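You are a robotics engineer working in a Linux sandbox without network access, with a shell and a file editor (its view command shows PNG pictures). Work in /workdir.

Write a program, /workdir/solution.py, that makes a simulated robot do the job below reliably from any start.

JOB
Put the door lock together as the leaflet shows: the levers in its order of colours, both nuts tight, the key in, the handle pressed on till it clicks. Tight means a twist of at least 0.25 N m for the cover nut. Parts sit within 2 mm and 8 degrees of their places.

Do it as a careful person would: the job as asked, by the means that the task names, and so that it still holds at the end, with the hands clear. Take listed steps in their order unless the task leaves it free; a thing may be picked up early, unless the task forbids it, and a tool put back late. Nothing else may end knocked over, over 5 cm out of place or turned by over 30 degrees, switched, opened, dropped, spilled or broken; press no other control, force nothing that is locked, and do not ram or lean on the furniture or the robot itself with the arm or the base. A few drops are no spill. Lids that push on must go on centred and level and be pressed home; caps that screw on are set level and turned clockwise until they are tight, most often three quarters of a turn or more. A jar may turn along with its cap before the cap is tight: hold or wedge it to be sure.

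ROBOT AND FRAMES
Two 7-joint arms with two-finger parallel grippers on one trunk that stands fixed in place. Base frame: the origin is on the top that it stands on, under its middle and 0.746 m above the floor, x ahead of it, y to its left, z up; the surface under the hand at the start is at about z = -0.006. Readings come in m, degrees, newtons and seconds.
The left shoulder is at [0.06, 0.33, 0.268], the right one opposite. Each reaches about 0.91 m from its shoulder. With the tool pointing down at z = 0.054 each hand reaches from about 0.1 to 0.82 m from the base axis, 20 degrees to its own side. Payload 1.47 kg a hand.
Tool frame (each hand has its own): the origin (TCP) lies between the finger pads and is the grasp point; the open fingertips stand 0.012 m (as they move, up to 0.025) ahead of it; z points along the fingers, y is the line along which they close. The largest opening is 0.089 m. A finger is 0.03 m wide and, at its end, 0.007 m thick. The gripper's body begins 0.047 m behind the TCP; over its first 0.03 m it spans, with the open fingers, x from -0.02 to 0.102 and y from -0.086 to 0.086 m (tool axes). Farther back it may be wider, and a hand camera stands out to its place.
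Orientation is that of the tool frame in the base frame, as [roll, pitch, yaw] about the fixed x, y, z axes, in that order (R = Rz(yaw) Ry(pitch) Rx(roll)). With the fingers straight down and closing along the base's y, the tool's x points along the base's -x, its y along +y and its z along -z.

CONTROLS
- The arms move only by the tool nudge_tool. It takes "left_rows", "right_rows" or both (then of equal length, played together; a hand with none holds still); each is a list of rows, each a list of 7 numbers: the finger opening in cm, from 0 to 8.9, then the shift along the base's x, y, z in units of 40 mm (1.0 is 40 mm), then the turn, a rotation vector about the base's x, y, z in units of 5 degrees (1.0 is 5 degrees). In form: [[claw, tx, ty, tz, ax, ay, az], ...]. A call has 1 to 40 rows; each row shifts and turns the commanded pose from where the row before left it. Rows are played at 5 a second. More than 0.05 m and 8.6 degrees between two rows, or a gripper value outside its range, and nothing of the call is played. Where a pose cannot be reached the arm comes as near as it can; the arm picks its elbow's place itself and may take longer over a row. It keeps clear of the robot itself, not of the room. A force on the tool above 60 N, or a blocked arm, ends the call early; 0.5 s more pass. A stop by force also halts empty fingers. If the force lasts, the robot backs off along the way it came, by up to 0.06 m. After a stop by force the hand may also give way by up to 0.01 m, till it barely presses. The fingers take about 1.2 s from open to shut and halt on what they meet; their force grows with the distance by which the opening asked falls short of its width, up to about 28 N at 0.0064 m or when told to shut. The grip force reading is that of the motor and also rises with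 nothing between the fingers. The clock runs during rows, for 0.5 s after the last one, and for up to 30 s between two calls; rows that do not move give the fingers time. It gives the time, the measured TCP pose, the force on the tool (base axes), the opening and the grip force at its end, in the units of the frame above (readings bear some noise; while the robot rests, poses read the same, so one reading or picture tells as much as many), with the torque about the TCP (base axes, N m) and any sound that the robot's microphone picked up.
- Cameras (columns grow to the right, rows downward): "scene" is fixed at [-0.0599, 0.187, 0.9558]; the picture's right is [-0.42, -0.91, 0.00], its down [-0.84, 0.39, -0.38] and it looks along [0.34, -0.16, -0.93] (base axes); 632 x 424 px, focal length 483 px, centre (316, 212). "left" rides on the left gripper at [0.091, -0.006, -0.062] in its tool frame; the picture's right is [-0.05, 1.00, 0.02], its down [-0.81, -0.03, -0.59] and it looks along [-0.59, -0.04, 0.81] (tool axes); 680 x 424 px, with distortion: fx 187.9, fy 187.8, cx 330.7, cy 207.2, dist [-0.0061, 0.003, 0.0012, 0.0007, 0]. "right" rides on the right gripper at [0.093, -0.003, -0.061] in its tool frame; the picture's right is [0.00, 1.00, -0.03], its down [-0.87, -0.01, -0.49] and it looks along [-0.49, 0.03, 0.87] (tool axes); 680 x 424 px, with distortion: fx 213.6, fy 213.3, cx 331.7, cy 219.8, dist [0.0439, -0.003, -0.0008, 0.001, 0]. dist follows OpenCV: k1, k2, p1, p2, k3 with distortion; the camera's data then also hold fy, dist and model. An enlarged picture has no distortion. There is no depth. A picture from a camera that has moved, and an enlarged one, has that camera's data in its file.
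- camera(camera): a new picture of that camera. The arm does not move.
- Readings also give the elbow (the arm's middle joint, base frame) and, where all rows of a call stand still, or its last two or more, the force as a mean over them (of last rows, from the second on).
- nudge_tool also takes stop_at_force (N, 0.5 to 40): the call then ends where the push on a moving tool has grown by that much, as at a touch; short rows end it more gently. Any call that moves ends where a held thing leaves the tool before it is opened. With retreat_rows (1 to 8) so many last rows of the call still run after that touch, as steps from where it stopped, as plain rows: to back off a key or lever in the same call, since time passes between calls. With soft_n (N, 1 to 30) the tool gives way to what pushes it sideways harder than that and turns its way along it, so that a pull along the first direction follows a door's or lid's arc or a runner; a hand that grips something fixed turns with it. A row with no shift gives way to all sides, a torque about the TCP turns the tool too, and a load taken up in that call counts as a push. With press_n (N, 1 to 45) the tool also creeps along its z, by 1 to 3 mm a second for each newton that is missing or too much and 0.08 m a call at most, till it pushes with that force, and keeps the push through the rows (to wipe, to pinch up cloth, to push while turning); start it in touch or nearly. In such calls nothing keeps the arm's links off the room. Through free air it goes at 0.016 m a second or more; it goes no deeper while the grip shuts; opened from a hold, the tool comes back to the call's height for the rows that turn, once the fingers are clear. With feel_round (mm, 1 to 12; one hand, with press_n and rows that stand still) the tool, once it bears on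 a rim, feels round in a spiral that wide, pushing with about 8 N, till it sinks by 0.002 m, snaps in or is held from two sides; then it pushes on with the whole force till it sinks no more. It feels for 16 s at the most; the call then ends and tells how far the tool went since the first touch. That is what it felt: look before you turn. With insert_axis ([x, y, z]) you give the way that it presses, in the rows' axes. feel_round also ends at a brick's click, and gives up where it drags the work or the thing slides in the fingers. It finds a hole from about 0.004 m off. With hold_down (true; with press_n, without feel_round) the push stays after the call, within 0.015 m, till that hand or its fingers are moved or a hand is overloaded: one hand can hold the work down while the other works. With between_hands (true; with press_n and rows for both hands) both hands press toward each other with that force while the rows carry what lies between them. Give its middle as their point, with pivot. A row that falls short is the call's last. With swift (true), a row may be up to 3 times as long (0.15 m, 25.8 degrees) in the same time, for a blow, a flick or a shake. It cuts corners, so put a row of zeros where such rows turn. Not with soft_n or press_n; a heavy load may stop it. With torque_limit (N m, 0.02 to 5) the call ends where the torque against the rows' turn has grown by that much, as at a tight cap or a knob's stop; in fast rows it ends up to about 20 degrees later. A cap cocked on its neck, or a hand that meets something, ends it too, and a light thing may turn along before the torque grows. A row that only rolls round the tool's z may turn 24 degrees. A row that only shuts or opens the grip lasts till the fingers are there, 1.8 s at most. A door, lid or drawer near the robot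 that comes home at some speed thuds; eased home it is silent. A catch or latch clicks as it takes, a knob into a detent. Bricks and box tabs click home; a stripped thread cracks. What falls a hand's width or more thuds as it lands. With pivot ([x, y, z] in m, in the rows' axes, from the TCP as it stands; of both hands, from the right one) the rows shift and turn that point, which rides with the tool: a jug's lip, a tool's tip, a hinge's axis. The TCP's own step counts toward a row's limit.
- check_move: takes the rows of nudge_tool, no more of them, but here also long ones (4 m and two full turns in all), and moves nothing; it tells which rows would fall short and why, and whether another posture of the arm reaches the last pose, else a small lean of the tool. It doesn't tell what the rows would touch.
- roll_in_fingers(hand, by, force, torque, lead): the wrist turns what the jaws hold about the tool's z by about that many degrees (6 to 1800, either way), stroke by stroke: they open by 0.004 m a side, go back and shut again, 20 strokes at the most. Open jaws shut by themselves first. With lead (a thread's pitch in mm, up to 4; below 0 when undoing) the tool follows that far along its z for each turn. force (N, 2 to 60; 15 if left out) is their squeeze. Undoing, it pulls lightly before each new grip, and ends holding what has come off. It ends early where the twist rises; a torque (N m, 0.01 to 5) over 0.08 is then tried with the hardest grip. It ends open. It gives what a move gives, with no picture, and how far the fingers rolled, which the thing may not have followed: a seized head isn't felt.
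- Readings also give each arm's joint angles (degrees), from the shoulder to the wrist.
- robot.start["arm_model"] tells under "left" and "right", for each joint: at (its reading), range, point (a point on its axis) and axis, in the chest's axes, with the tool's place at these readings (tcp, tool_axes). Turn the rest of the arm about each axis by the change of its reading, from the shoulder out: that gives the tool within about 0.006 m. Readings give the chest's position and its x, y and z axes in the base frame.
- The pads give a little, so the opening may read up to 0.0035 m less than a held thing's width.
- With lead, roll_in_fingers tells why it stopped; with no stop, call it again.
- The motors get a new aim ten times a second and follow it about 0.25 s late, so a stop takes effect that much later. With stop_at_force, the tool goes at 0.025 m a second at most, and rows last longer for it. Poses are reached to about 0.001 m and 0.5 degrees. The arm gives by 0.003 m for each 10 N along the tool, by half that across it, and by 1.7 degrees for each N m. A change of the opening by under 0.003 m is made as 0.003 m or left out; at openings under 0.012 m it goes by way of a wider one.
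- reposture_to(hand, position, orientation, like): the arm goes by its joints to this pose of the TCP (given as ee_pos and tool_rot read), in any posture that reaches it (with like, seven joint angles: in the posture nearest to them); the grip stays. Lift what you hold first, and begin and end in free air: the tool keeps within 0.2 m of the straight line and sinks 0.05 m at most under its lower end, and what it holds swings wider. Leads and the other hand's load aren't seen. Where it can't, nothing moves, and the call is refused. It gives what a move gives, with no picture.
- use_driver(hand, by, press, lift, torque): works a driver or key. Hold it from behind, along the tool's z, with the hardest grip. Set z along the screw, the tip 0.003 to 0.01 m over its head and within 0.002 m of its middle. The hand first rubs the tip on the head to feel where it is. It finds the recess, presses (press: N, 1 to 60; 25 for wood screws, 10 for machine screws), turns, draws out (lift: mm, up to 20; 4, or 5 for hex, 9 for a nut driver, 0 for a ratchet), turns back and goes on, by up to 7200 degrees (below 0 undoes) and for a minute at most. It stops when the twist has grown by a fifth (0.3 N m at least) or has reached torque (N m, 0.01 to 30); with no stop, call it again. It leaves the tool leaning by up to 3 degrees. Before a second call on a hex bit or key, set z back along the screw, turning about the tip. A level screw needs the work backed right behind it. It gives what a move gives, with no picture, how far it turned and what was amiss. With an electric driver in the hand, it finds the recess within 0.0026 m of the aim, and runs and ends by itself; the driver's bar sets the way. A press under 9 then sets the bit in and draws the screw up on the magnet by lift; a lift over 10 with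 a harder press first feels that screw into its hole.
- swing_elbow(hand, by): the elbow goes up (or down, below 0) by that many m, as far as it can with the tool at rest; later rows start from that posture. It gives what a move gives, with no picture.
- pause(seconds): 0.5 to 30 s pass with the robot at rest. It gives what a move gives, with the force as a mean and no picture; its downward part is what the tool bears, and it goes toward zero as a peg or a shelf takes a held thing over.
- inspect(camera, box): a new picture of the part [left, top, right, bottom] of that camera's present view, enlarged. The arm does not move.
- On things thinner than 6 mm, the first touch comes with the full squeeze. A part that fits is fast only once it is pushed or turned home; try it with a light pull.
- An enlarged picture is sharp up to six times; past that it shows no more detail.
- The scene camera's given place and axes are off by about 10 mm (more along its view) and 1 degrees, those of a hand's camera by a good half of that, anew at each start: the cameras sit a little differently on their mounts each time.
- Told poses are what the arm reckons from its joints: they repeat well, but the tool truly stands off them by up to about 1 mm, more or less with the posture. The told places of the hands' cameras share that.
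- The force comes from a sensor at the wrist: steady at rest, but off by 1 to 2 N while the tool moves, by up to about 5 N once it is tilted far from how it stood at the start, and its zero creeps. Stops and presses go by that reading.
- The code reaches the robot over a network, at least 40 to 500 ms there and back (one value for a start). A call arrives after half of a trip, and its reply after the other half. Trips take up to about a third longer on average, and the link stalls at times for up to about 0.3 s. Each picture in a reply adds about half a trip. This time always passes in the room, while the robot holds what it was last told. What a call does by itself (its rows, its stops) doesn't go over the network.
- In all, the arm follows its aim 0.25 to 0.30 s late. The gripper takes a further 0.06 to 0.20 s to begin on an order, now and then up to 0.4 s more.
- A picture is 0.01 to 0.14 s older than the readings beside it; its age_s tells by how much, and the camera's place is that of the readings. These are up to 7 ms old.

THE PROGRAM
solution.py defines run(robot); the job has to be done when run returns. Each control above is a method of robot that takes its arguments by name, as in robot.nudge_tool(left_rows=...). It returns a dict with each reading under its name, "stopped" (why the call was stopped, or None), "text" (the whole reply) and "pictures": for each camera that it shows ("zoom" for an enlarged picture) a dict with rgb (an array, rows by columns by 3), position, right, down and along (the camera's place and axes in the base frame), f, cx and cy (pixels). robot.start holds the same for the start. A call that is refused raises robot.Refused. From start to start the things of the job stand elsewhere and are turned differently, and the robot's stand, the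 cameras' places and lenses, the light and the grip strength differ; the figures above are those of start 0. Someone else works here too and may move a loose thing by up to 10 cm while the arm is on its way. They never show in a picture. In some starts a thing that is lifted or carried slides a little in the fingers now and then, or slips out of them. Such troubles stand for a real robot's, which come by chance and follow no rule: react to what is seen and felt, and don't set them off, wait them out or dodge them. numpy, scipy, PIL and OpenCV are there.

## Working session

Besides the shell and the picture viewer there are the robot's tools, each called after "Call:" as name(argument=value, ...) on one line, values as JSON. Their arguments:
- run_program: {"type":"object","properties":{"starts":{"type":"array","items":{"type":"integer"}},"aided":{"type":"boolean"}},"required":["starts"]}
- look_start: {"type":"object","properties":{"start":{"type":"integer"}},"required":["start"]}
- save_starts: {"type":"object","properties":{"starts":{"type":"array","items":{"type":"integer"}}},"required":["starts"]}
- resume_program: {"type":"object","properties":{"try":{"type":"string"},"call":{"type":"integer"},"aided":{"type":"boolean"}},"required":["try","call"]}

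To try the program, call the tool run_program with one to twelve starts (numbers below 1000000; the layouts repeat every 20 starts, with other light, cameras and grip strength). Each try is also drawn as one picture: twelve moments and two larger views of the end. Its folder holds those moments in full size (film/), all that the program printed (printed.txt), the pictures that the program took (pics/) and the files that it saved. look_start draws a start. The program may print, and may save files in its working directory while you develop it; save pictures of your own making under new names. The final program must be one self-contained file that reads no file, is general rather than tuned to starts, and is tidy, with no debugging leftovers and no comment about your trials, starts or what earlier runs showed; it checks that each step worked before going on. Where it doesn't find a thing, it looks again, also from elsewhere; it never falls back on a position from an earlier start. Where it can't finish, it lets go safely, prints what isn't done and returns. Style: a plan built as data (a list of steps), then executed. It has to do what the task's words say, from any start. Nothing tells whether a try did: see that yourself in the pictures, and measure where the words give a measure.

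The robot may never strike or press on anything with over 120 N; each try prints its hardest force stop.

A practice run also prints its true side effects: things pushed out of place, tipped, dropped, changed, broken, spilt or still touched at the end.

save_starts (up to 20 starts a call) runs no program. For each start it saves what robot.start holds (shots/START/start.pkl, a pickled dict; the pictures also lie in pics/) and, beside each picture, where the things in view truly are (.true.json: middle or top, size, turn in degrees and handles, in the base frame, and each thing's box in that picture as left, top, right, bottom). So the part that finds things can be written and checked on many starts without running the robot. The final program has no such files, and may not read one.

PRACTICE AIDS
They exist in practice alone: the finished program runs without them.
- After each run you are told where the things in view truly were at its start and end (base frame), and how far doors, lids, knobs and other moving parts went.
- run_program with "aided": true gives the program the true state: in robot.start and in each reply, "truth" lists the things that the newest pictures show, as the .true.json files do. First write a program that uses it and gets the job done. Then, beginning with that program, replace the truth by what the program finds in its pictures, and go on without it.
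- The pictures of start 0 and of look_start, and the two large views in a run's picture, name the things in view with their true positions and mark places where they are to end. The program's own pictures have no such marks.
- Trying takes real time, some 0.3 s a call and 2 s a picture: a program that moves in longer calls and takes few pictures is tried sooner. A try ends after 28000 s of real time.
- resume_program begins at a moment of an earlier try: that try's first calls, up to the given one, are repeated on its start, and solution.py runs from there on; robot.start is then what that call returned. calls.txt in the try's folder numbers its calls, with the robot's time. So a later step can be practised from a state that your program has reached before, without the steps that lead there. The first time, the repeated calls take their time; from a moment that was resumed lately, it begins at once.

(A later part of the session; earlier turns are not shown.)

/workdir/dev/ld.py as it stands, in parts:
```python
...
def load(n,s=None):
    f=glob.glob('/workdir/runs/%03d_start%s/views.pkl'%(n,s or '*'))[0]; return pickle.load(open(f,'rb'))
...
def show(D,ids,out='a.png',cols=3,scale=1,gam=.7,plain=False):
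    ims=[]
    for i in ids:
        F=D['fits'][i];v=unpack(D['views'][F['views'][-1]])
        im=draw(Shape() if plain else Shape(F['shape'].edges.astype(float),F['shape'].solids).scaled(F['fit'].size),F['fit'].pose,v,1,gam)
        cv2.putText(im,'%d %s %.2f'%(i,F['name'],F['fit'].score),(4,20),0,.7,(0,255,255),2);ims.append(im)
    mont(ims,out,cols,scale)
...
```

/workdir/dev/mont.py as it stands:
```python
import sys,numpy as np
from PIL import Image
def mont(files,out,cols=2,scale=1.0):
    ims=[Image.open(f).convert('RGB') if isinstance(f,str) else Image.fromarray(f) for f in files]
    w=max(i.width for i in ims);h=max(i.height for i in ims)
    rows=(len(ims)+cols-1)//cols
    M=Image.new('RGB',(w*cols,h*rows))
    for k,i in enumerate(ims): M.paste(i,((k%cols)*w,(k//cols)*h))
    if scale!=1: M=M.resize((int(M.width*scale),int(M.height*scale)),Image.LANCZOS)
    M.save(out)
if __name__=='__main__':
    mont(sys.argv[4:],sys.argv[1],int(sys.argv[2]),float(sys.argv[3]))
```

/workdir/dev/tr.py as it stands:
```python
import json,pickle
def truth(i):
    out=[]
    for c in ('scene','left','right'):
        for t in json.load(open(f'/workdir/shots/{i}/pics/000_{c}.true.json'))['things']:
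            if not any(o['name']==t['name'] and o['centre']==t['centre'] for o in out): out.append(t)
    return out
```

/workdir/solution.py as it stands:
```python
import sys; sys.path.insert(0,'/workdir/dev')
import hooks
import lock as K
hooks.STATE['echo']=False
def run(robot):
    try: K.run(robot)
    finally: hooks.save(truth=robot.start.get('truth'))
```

```bash
cd /workdir && for s in 40 41 42 43; do echo $s; grep "FITTED\|PRINT held" runs/028_start$s/log.txt | cut -c7-100 | paste - - ; done; grep -B4 -m1 REFUSED runs/028_start4[23]/log.txt | cut -c22-200
```

```text
40
held [ 0.3   0.79 -0.08] [ 0.63 -0.05 -0.03]	FITTED latch bolt [-0.1   0.29  0.06] [0.03 0.1  0.29]
held [-0.38  0.09 -0.31] [-0.34 -0.17  0.05]	FITTED follower [-0.49 -0.1   0.01] [-0.08  0.07 -0.65]
held [-0.   -1.18 -1.12] [ 0.06 -0.07 -0.12]	FITTED spring [-0.16 -0.16 -0.04] [ 0.    0.01 -1.61]
held [-0.04 -0.17 -0.27] [ 0.5  -0.26  0.24]	FITTED dead bolt [-0.2  -0.12  0.16] [-0.07 -0.05  0.25]
held [-0.69 -0.23  0.32] [0.01 0.32 0.14]	FITTED red lever [ 0.61 -0.14 -0.01] [-0.04 -0.07  0.13]
held [-0.62 -0.34  0.37] [0.02 0.22 0.23]	FITTED yellow lever [0.45 0.28 0.03] [ 0.02 -0.13  0.12]
held [ 0.51 -0.54  0.35] [0.   0.01 0.39]	FITTED green lever [0.45 0.09 0.14] [-0.01  0.23 -0.62]
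held [-0.26 -0.09  0.06] [ 0.09 -0.34 -0.14]	FITTED blue lever [-0.91  0.03  0.37] [-0.01  0.41 -0.04]
41
held [ 0.05 -0.2   0.11] [-0.31 -0.06  0.28]	FITTED latch bolt [-0.66  0.37  0.08] [0.04 0.14 0.  ]
held [ 0.89 -0.02 -0.42] [-0.17 -0.52  0.14]	FITTED follower [-0.33  0.02  0.03] [-0.17  0.03 -0.84]
held [-0.   -1.2  -2.26] [ 0.04 -0.11  0.16]	FITTED spring [ 1.36 -0.37 -0.07] [-0.   -0.05 -1.97]
held [-0.06 -0.52  0.2 ] [ 0.07 -0.05  0.26]	FITTED dead bolt [-0.05  0.17  0.09] [-0.1   0.11 -0.26]
held [-0.05 -0.31  0.51] [0.05 0.08 0.2 ]	FITTED red lever [0.26 0.26 0.07] [-0.02 -0.22 -0.01]
held [-0.22 -0.17  0.49] [0.04 0.09 0.02]	FITTED yellow lever [-0.1   0.09  0.05] [ 0.01 -0.15  0.03]
held [ 0.09 -0.4   0.56] [0.07 0.08 0.34]	FITTED green lever [-0.08 -0.27  0.04] [-0.01 -0.09 -0.18]
held [ 0.64 -0.2   0.27] [ 0.03 -0.12  0.05]	FITTED blue lever [ 0.44 -0.4   0.1 ] [ 0.01 -0.17  0.14]
held [-0.12 -0.04  0.74] [ 0.04 -0.32  0.  ]	FITTED spacer [-0.16  0.36  0.06] [-0.    0.03  0.  ]
42
held [-0.18 -0.56  0.53] [-0.15 -0.28  0.25]	FITTED latch bolt [0.37 0.1  0.16] [ 0.02  0.11 -0.15]
held [ 0.12 -0.08 -0.21] [-0.12 -0.23 -0.31]	FITTED follower [ 0.1  -0.31  0.05] [-0.05  0.01  0.42]
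FITTED spring [-0.99  0.19 -0.05] [-0.    0.05 -2.32]	held [0.08 0.34 0.52] [ 0.39  0.09 -0.05]
FITTED dead bolt [-0.02  0.04  0.14] [-0.1   0.03 -0.33]	held [ 0.38 -0.51  1.02] [0.05 0.45 0.31]
FITTED red lever [0.4  0.43 0.07] [ 0.01 -0.19 -0.39]	held [-1.46 -0.07  0.54] [ 0.03 -0.02 -0.1 ]
FITTED yellow lever [-0.06 -0.04  0.14] [0.   0.19 0.17]	held [-0.92 -0.1   0.61] [ 0.02 -0.09 -0.07]
FITTED green lever [-0.02  0.2   0.25] [-0.    0.28  0.25]	held [ 0.35 -0.31  0.42] [ 0.06 -0.2   0.18]
FITTED blue lever [-0.04  0.15  0.29] [-0.01  0.35  0.03]	held [-1.53  0.06  0.74] [-0.04 -0.14 -0.01]
43
held [ 0.08 -0.12 -0.23] [ 0.19  0.19 -0.13]	FITTED latch bolt [-0.06  0.72  0.02] [0.01 0.14 0.52]
held [-0.09  0.3   0.27] [0.13 0.25 0.4 ]	FITTED follower [-0.37 -0.19  0.12] [-0.01 -0.01  2.27]
FITTED spring [ 0.21 -0.66  0.01] [0.   0.01 0.68]	held [0.   0.87 0.82] [-0.3   0.12 -0.28]
FITTED dead bolt [-0.08  0.39  0.26] [-0.03  0.01 -0.07]	held [-0.41 -0.11  0.87] [ 0.02  0.39 -0.11]
FITTED red lever [0.54 0.28 0.07] [ 0.01 -0.18  0.03]	held [-1.23 -0.19  0.91] [ 0.03  0.5  -0.06]
FITTED yellow lever [ 0.51 -0.02  0.07] [-0.   -0.21  0.08]	held [-2.66 -0.17  0.79] [ 0.02  0.36 -0.05]
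FITTED green lever [0.65 0.04 0.09] [-0.01 -0.29  0.2 ]	held [-1.22 -0.34  0.38] [-0.01 -0.55  0.28]
FITTED blue lever [-0.5   0.26  0.33] [0.02 0.3  0.11]	held [-0.02 -0.    0.77] [-0.   -0.36 -0.  ]
FITTED spacer [-0.68 -0.41  0.09] [0.   0.06 0.  ]	
txt-      fit96 v122 spacer: 0.75 seen 110 [-0.01 -0.02  0.03] [-0.01  0.05 -0.  ] 
txt-PRINT held [-1.53  0.06  0.74] [-0.04 -0.14 -0.01]
txt-   #287 t421 r repos [384.9 -90.4 269.3] g15.5 F [-0.3  0.6  0. ] [ 44. -38. -12. 159.  35.  24.   2.] cl134  
txt-   #288 t423 r repos [ 484.  -226.8  329.3] g15.5 F [-0.3  0.6  0.4] [ 50. -44. -29. 157.  68.  -4. -35.] cl134  
txt:   #289 REFUSED the robot refused reposture_to: it found no way there; nothing moved

txt-   #322 t402 r repos [ 352.  -145.1  461.3] g20.1 F [ 0.4 -0.2  0.4] [ 28. -20.   5.  99.  -3. 101.  24.] cl20  head pan, tilt: [1.8, 64.5]
txt-   #323 t404 r repos [ 288.5 -318.8  527.3] g20.1 F [ 0.3 -0.1  0.3] [ -7. -32.   7.  94.  -0. 119.  15.] cl49  head pan, tilt: [1.8, 64.5]
txt-   #324 t406 r repos [ 219.9 -331.2  577.8] g20.1 F [ 0.3 -0.2  0.3] [-38. -35.  19.  80.  -0. 135.   2.] cl109  head pan, tilt: [1.8, 64.5]
txt-   #325 t407 l repos [360.5 241.7 537.6] g29.9 F [0.1 0.1 0.1] [-15. -17.  -1.  81.  -0. 116. -25.] cl134  head pan, tilt: [1.8, 64.5]
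txt:   #326 REFUSED the robot refused reposture_to: it found no way there; nothing moved
```

```bash
cd /workdir && grep -B3 "PRINT held" runs/028_start41/log.txt | grep nudge | cut -c1-90; sed -n '/== set_in spring/,/== set_in dead/p' runs/028_start43/log.txt | grep -v "nudge.*\] *$" | cut -c1-150; sed -n '/== set_in spring/,/== set_in dead/p' runs/028_start42/log.txt | grep -v "nudge.*\] *$" | cut -c1-150; grep "cand latch" runs/028_start4[23]/log.txt; cd dev; python3 -c "
from ld import *
D=load(28,43); show(D,[31,32,35,36,38,41,44,45,47],'m0.png',cols=3,scale=.62)"
```

```text
   #96 t131 r nudge [488.3 -28.3  61.9] g30.1 F [ 0.2  0.  -1.3]  
   #97 t132 r nudge [487.6 -28.3 127.4] g30.1 F [ 0.3 -0.4 -1.6]  
   #121 t161 r nudge [162.2 149.3  67.5] g18.4 F [ 0.2  0.  -0.3]  
   #122 t162 r nudge [162.3 149.4 133.6] g18.4 F [ 0.6 -0.1 -0.1]  
   #149 t196 l nudge [ 387.4 -298.5   66.5] g27.2 F [ 0.3  0.2 -0.6]  
   #150 t197 l nudge [ 387.2 -298.4  120.9] g27.2 F [ 0.   0.  -0.3]  
   #174 t224 l nudge [392.3 -23.2  56.8] g33.9 F [ 0.2  0.3 -3. ]  
   #175 t226 l nudge [392.7 -23.5 123.4] g33.9 F [ 0.1  0.1 -2.6]  
   #201 t261 r nudge [319.6 140.2  59.8] g24.0 F [ 0.6 -0.4 -0.5]  
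   #202 t262 r nudge [319.2 140.3 117.6] g24.0 F [ 0.7 -0.9  0. ]  
   #226 t291 r nudge [267.7 150.9  60.2] g23.7 F [ 0.5 -0.3 -0.4]  
   #227 t292 r nudge [267.  150.9 117.4] g23.7 F [ 0.3 -0.2 -0.2]  
   #251 t318 r nudge [427.9 113.9  59.3] g24.0 F [ 0.4 -0.8  0. ]  
   #252 t320 r nudge [426.9 113.4 117.3] g24.0 F [ 0.5 -0.8  0.2]  
   #276 t345 r nudge [367.8 128.6  59.4] g24.0 F [-0.1 -0.6 -0.3]  
   #277 t347 r nudge [367.9 128.7 117. ] g24.0 F [ 0.8 -0.5  0. ]  
   #301 t375 r nudge [327.8 227.   50.6] g15.2 F [ 0.6 -0.9 -0.1]  
   #302 t376 r nudge [327.4 226.8 117. ] g15.2 F [ 0.6 -0.7  0.3]  
== set_in spring call 112 cpu 38
   #113 t148 r repos [299.7  57.3 166.3] g23.1 F [0.2 0.3 0.3] [ 67.   2.  -9. 126.   1.  52.  74.] cl115  head pan, tilt: [1.8, 64.5]
   #114 t151 r repos [ 219.6 -331.4  578.4] g23.1 F [ 0.2 -0.3  0.3] [-38. -35.  19.  80.  -1. 135.   1.] cl109  head pan, tilt: [1.8, 64.5]
   #115 t152 l repos [388.7 255.3 561.1] g34.3 F [-0.4  0.3  0.7] [-11.  -9.  -2.  68.   0. 121. -11.] cl134  head pan, tilt: [1.8, 64.5]
   #116 t154 l repos [ 324.9 -294.9  127.1] g34.3 F [-0.1 -0.3  0.2] [-65.  49.  -4.  61.   4.  70. -48.] cl126  head pan, tilt: [1.8, 64.5]
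      fit28 v56 spring: 0.55 seen 345 [-2.72 -0.63 -0.27] [-0.   -0.01  0.57] 
      fit29 v57 spring: 0.31 seen 334 [-0.04 -0.28 -0.12] [ 0.   -0.03 -0.09] 
      fit30 v57 spring: 0.31 seen 334 [-1.56 -0.52 -0.73] [-0.   -0.26 -0.45] 
      fit31 v57 spring: 0.32 seen 334 [-0.   -0.01 -0.04] [-0.   -0.02 -0.05] 
PRINT Trying again: the spring is not where it should be.
   #123 t162 l repos [ 331.8 -244.3  211. ] g31.6 F [-0.5 -0.3  0.2] [-51.  16. -14. 113. -15.  21.  36.] cl115  head pan, tilt: [1.8, 64.5]
   cand spring 0.55(325,-291,-109) 0.49(326,-285,-107) 0.42(323,-304,-109) 0.41(327,-299,-108) 0.39(329,-277,-98)
   #129 t168 l repos [ 325.9 -291.3  127.2] g88.7 F [-0.4 -0.1  0.3] [-67.  48.  -0.  64.   0.  68. -48.] cl126  head pan, tilt: [1.8, 64.5]
      fit32 v62 spring: 0.58 seen 344 [ 0.61 -0.11 -0.32] [-0.    0.03 -0.55] 
      fit33 v63 spring: 0.29 seen 334 [-1.43 -0.46 -0.1 ] [ 0.   -0.02 -0.13] 
      fit34 v63 spring: 0.30 seen 333 [-0.06 -1.65 -1.06] [-0.01 -0.32  0.33] 
      fit35 v63 spring: 0.32 seen 335 [ 0.01 -0.27 -0.18] [-0.   -0.04  0.06] 
PRINT Trying again: the spring is not where it should be.
   #136 t176 l repos [ 331.9 -243.8  210.8] g32.3 F [-0.1 -0.2  0.2] [-50.  16. -14. 113. -14.  21.  35.] cl114  head pan, tilt: [1.8, 64.5]
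   cand spring 0.56(325,-291,-108) 0.52(326,-285,-107) 0.43(325,-299,-110) 0.43(322,-304,-109) 0.39(328,-277,-97)
   #142 t182 l repos [ 325.3 -291.   127.7] g88.4 F [ 0.  -0.1  0. ] [-67.  48.  -0.  63.   0.  69. -48.] cl126  head pan, tilt: [1.8, 64.5]
      fit36 v68 spring: 0.52 seen 344 [-0.63 -2.17 -0.22] [ 0.01 -0.04  0.48] 
      fit37 v68 spring: 0.61 seen 348 [-0.74 -2.32 -1.98] [ 0.08 -0.51  1.92] 
      fit38 v68 spring: 0.56 seen 344 [ 0.01 -0.82 -0.31] [ 0.   -0.06 -0.03] 
      fit39 v69 spring: 0.46 seen 333 [-0.08 -0.38 -0.38] [ 0.   -0.01  0.01] 
      fit40 v69 spring: 0.46 seen 334 [-0.11 -0.84 -0.96] [0.01 0.02 0.19] 
      fit41 v69 spring: 0.46 seen 333 [-0.   -0.07 -0.04] [0.   0.01 0.02] 
      fit42 v70 spring: 0.07 seen 305 [ 0.01 -1.61 -0.03] [ 0.02  0.   -0.  ] 
      fit43 v70 spring: 0.07 seen 304 [-0.57 -1.7   0.12] [ 0.07 -0.03  0.03] 
      fit44 v70 spring: 0.07 seen 303 [-0.12 -0.05  0.  ] [-0.   -0.    0.01] 
PRINT Trying again: the spring is not where it should be.
   #153 t195 l repos [301.6 -25.4 128.1] g27.2 F [ 0.  -0.2  0.5] [-75.   0.  19. 134.   0.  45. -40.] cl134  head pan, tilt: [1.8, 64.5]
      fit45 v71 spring: 0.68 seen 305 [-0.39 -1.21  0.25] [-0.09 -0.05 -0.15] 
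      fit46 v72 case: 0.70 seen 1385 [0.47 0.72 0.32] [ 0.15  0.01 -0.04] 
      fit47 v73 spring: 0.67 seen 305 [-0.08 -1.24  0.24] [-0.05 -0.04 -0.01] 
      fit48 v74 case: 0.65 seen 1190 [ 0.17 -0.31  0.09] [ 0.06  0.02 -0.04] 
PRINT depth [ 0.08 -0.44 16.6 ] [-0.07  0.05 -0.01]
      fit49 v75 case: 0.69 seen 1554 [-0.4   0.27  0.22] [0.06 0.02 0.  ] 
      fit50 v76 spring: 0.56 seen 346 [ 0.21 -0.66  0.01] [0.   0.01 0.68] 
PRINT FITTED spring [ 0.21 -0.66  0.01] [0.   0.01 0.68]
== set_in dead bolt call 165 cpu 41
== set_in spring call 125 cpu 39
   #126 t201 r repos [ 373.  -715.3  128.2] g23.2 F [0.1 0.  0.3] [-50.  12.  -1. 119.   0.  49. -45.] cl101  
      fit30 v60 spring: 0.58 seen 342 [-0.93 -0.03 -0.53] [-0.    0.06 -0.43] 
      fit31 v61 spring: 0.63 seen 336 [-1.26 -0.92 -0.38] [0.   0.01 0.1 ] 
   #132 t207 r nudge [ 372.2 -712.5   47.4] g32.5 F [0.2 0.  0.1] {'stop_at_force': 5} 
      fit32 v62 spring: 0.04 seen 334 [-0.06 -0.67  0.  ] [-0.   -0.    0.01] 
      fit33 v62 spring: 0.04 seen 309 [-1.09 -2.5   0.14] [-0.02 -0.05  0.04] 
      fit34 v62 spring: 0.04 seen 308 [-0.08 -0.02  0.01] [-0. -0.  0.] 
PRINT Trying again: the spring is not where it should be.
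   #137 t214 r repos [ 259.6 -484.6  127.5] g27.3 F [0.1 0.2 0.1] [-38. -38.   0. 167.   0.  50. -20.] cl113  
      fit35 v63 spring: 0.71 seen 335 [-1.64 -0.36  0.34] [-0.1  -0.05  0.15] 
      fit36 v64 case: 0.73 seen 1452 [-0.62  0.3  -0.3 ] [ 0.01 -0.02  0.03] 
      fit37 v65 spring: 0.70 seen 335 [-0.53 -0.45 -0.03] [-0.03 -0.1   0.07] 
      fit38 v66 case: 0.72 seen 1171 [-0.28  0.03 -0.1 ] [-0.02 -0.02  0.08] 
PRINT depth [-0.11  0.1  16.49] [ 0.03 -0.08 -0.11]
   #144 t221 r nudge [ 262.3 -484.    47.3] g27.3 F [ 0.   0.4 -0.5] {'stop_at_force': 4.0} 
      fit39 v67 case: 0.70 seen 1581 [ 0.31 -0.14  0.29] [ 0.01 -0.   -0.05] 
      fit40 v68 spring: 0.54 seen 343 [-0.99  0.19 -0.05] [-0.    0.05 -2.32] 
      fit41 v68 spring: 0.51 seen 341 [-1.3   0.97  0.46] [0.02 0.62 0.19] 
      fit42 v68 spring: 0.53 seen 342 [ 0.11  0.48 -0.01] [-0.01  0.1  -1.39] 
PRINT FITTED spring [-0.99  0.19 -0.05] [-0.    0.05 -2.32]
== set_in dead bolt call 149 cpu 40
runs/028_start42/log.txt:   cand latch bolt 0.40(497,-309,88) 0.38(499,-261,88) 0.38(497,-337,88) 0.36(496,-347,88) 0.30(239,-684,46)
runs/028_start42/log.txt:   cand latch bolt 0.67(333,-496,-107) 0.54(507,-333,87) 0.50(505,-369,87) 0.50(507,-327,87) 0.49(511,-245,87)
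runs/028_start43/log.txt:   cand latch bolt 0.75(380,-20,-93) 0.42(529,-5,87) 0.41(531,51,87) 0.41(524,-74,87) 0.40(525,-66,87)
runs/028_start43/log.txt:   cand latch bolt 0.75(415,-76,-83) 0.50(414,-70,-83) 0.41(529,-4,87) 0.40(534,104,86) 0.39(533,96,86)
```

View /workdir/dev/m0.png

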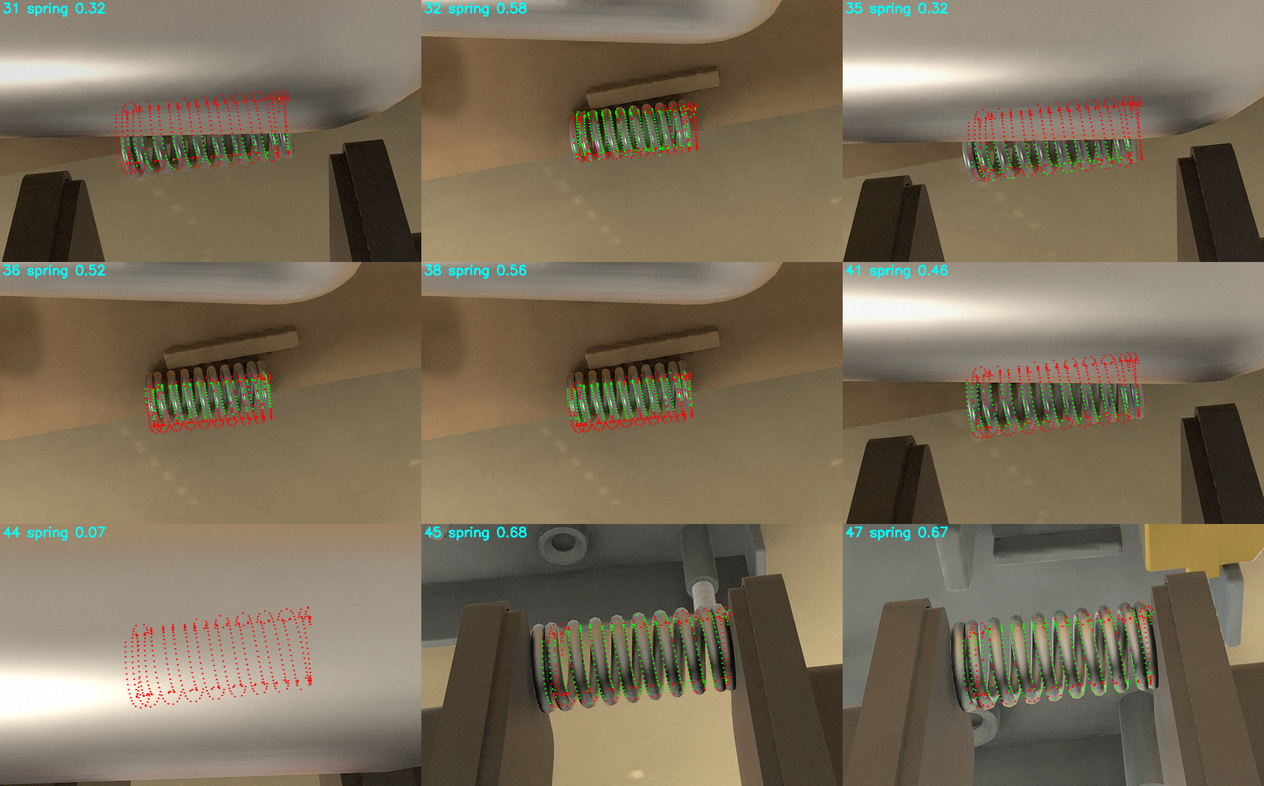

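```bash
cd /workdir && ls src dev && wc -l src/* && cat build.sh
```

```text
dev:
__pycache__
a.png
b.png
ba.py
full.py
hooks.py
kin0.py
ld.py
leaf.pkl
lg.sh
lib0.py
lock.py
m0.png
m1.py
m1.txt
m11.npy
m12.png
m18.png
m2.py
m3.py
m4.py
m6.png
meas.py
mfit.py
mk.sh
mont.py
o1.txt
o2.txt
ortho0.py
resume.tpl
sph.py
sum.sh
survey_data.py
t1.py
t2.py
t3.py
t4.py
t5.py
t6.py
t7.py
t8.py
t9.py
tn.py
tp.py
tr.py
tt20.pkl
tt21.pkl
tt22.pkl
tt23.pkl
tt24.pkl
tt25.pkl
tt26.pkl
tt27.pkl
tt28.pkl
tt29.pkl
tt30.pkl
tt31.pkl
tt32.pkl
tt33.pkl
tt34.pkl
tt35.pkl
tt36.pkl
tt37.pkl
tt38.pkl
tt39.pkl
x11.npy

src:
10_geometry.py
20_kinematics.py
30_shapes.py
35_drawings.py
40_vision.py
45_search.py
50_room.py
55_arm.py
60_parts.py
65_bench.py
70_steps.py
75_nuts.py
80_plan.py
   70 src/10_geometry.py
   80 src/20_kinematics.py
  164 src/30_shapes.py
  146 src/35_drawings.py
  138 src/40_vision.py
   89 src/45_search.py
  105 src/50_room.py
  167 src/55_arm.py
  106 src/60_parts.py
  180 src/65_bench.py
  205 src/70_steps.py
  120 src/75_nuts.py
   60 src/80_plan.py
 1630 total
#!/bin/bash
# concatenates src/*.py into dev/lock.py; with "final" also into solution.py
cd /workdir
python3 - <<'P'
import glob
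open('dev/lock.py','w').write('\n\n'.join(open(f).read() for f in sorted(glob.glob('src/*.py'))))
P
[ "$1" = final ] && cp dev/lock.py solution.py
true
```

```bash
cd /workdir && cat src/00* src/10* src/2* 
```

```text
"""Assembles the mortice lock as its leaflet shows.

The hand cameras find the parts and measure them against drawings of their edges. The plan is a list of
steps, each of which picks one part, seats it, and checks the result. Lengths are in mm, angles in degrees.
"""
import contextlib
import itertools
from dataclasses import dataclass, field, replace

import cv2
import numpy as np
from scipy.spatial.transform import Rotation


# ---------------------------------------------------------------- geometry

def rotation(axis, angle):
    """4 x 4 turn (or a stack of them) about the x, y or z axis (0, 1, 2)."""
    a = np.radians(np.asarray(angle, float))
    T = np.tile(np.eye(4), a.shape + (1, 1))
    i, j = (axis + 1) % 3, (axis + 2) % 3
    T[..., i, i] = T[..., j, j] = np.cos(a)
    T[..., j, i] = np.sin(a)
    T[..., i, j] = -np.sin(a)
    return T


def pose(x=0.0, y=0.0, z=0.0, yaw=0.0):
    T = rotation(2, yaw)
    T[:3, 3] = x, y, z
    return T


def twist(v):
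    """Pose from a shift and a rotation vector."""
    T = pose(*v[:3])
    T[:3, :3] = cv2.Rodrigues(np.radians(np.asarray(v[3:6], float)))[0]
    return T


def turn_of(T):
    return Rotation.from_matrix(T[:3, :3]).as_rotvec(degrees=True)


def yaw_of(T):
    return np.degrees(np.arctan2(T[1, 0], T[0, 0]))


def tilt_of(T):
    return np.degrees(np.arccos(np.clip(T[2, 2], -1, 1)))


def apply(T, points):
    return np.asarray(points, float) @ T[:3, :3].T + T[:3, 3]


def wrap(angle, period=360.0):
    return (angle + period / 2) % period - period / 2


def norm(v):
    return np.linalg.norm(v, axis=-1)


def unit(v):
    return v / np.maximum(norm(v), 1e-9)[..., None]


inv = np.linalg.inv
DOWN = rotation(0, 180)
# ---------------------------------------------------------------- arm kinematics

HANDS = ("left", "right")
SHOULDER = {"left": np.array([60.0, 330.0, 268.0]), "right": np.array([60.0, -330.0, 268.0])}
JOINT_SIGN = {"left": np.array([-1, 1, -1, 1, -1, 1, -1]), "right": np.ones(7)}
JOINT_LOW = np.array([-175.0, -116, -175, -3, -175, -95, -175])
JOINT_HIGH = np.array([175.0, 118, 175, 181, 175, 178, 175])
UPPER_ARM, FOREARM, WRIST = (52.5, 0, 293.0), (-77.5, 0, 342.5), (-76.0, 0, 97.0)
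FLANGE_TO_TOOL = pose(0, 0, 149.8, 180)


def link_poses(hand, q):
    """Poses of the seven links and of the tool for joint angles q (..., 7)."""
    q = np.asarray(q, float)
    offsets = (SHOULDER[hand], (0, 0, 0), (0, 0, 0), UPPER_ARM, FOREARM, (0, 0, 0), WRIST)
    T, out = np.eye(4), []
    for k, offset in enumerate(offsets):
        T = T @ pose(*offset) @ rotation(1 if k % 2 else 2, q[..., k])
        out.append(T)
    return out + [T @ FLANGE_TO_TOOL]


def postures(hand, T, spacing=4.0, margin=6.0):
    """Joint angles that reach tool pose T, sampled along the last joint."""
    q7 = np.repeat(np.arange(-172, 173, spacing), 2)
    link6 = T @ inv(FLANGE_TO_TOOL) @ rotation(2, -q7) @ inv(pose(*WRIST))
    v = np.einsum("nji,nj->ni", link6[:, :3, :3], SHOULDER[hand] - link6[:, :3, 3])
    a, b = np.array(UPPER_ARM), np.array(FOREARM)
    with np.errstate(invalid="ignore"):
        bend = np.arccos((norm(v) ** 2 - a @ a - b @ b) / (2 * norm(a) * norm(b)))
        q4 = np.degrees(bend + np.arctan2(a[0], a[2]) - np.arctan2(b[0], b[2]))
        u = -b - rotation(1, -q4)[:, :3, :3] @ a
        q5 = np.degrees(np.arcsin(-v[:, 1] / u[:, 0]))
        q5[1::2] = wrap(180 - q5[1::2])
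        q6 = np.degrees(np.arctan2(u[:, 0] * np.cos(np.radians(q5)), u[:, 2]) - np.arctan2(v[:, 0], v[:, 2]))
        R = link6 @ rotation(1, -q6) @ rotation(2, -q5) @ rotation(1, -q4)
        q1 = np.degrees(np.arctan2(R[:, 1, 2], R[:, 0, 2]))
        q2 = np.degrees(np.arccos(np.clip(R[:, 2, 2], -1, 1)))
        q3 = np.degrees(np.arctan2(R[:, 2, 1], -R[:, 2, 0]))
        q = wrap(np.vstack([np.c_[q1, q2, q3, q4, q5, q6, q7], np.c_[q1 + 180, -q2, q3 + 180, q4, q5, q6, q7]]))
        return q[np.all((q > JOINT_LOW + margin) & (q < JOINT_HIGH - margin), axis=1)]


def nearest_posture(hand, T, like):
    q = postures(hand, T)
    return q[norm(q - like).argmin()]


def beads(*stations):
    """Overlapping spheres (x, y, z, radius) strung along the given ones."""
    out = [np.array(stations[:1], float)]
    for a, b in itertools.pairwise(np.array(stations, float)):
        n = int(np.ceil(norm(b[:3] - a[:3]) / min(a[3], b[3])))
        out.append(np.linspace(a, b, n + 1)[1:])
    return np.vstack(out)


LINK_SPHERES = (
    (0, beads((0, 0, -230, 52), (0, 0, -100, 48), (0, 0, 0, 50))),
    (1, beads((0, 75, 0, 48), (0, 75, 105, 48), (0, 0, 115, 48), (0, 0, 180, 48))),
    (2, beads((0, 0, 200, 48), (52, 0, 293, 50))),
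    (3, beads((0, -80, 0, 52), (-60, -75, 80, 42), (-77, 0, 120, 42))),
    (4, beads((0, 0, -170, 42), (0, -20, -130, 38), (0, -75, -70, 30), (0, -65, 0, 40))),
    (5, beads((0, 0, 0, 42), (-76, 0, -30, 44), (-76, 0, 90, 42))),
    (7, beads((0, 0, -120, 45))),
    (7, beads((0, -33, -75, 32), (0, 33, -75, 32))),
    (7, beads((55, 0, -105, 22), (93, 0, -68, 22))),
    (8, beads((0, -35, -45, 28), (0, -12, 0, 24), (0, 12, 0, 24), (0, 35, -45, 28))),
)


def arm_spheres(hand, q):
    """Centres (..., n, 3), radii and link numbers of the spheres that enclose an arm; link 8 is the fingers."""
    T = link_poses(hand, q)
    T.append(T[-1])
    mirror = (1, JOINT_SIGN[hand][0], 1)
    centres = [s[:, :3] * mirror @ np.swapaxes(T[k][..., :3, :3], -1, -2) + T[k][..., None, :3, 3]
               for k, s in LINK_SPHERES]
    return (np.concatenate(centres, axis=-2), np.concatenate([s[:, 3] for _, s in LINK_SPHERES]),
            np.concatenate([np.full(len(s), k) for k, s in LINK_SPHERES]))cat: 'src/00*': No such file or directory
```

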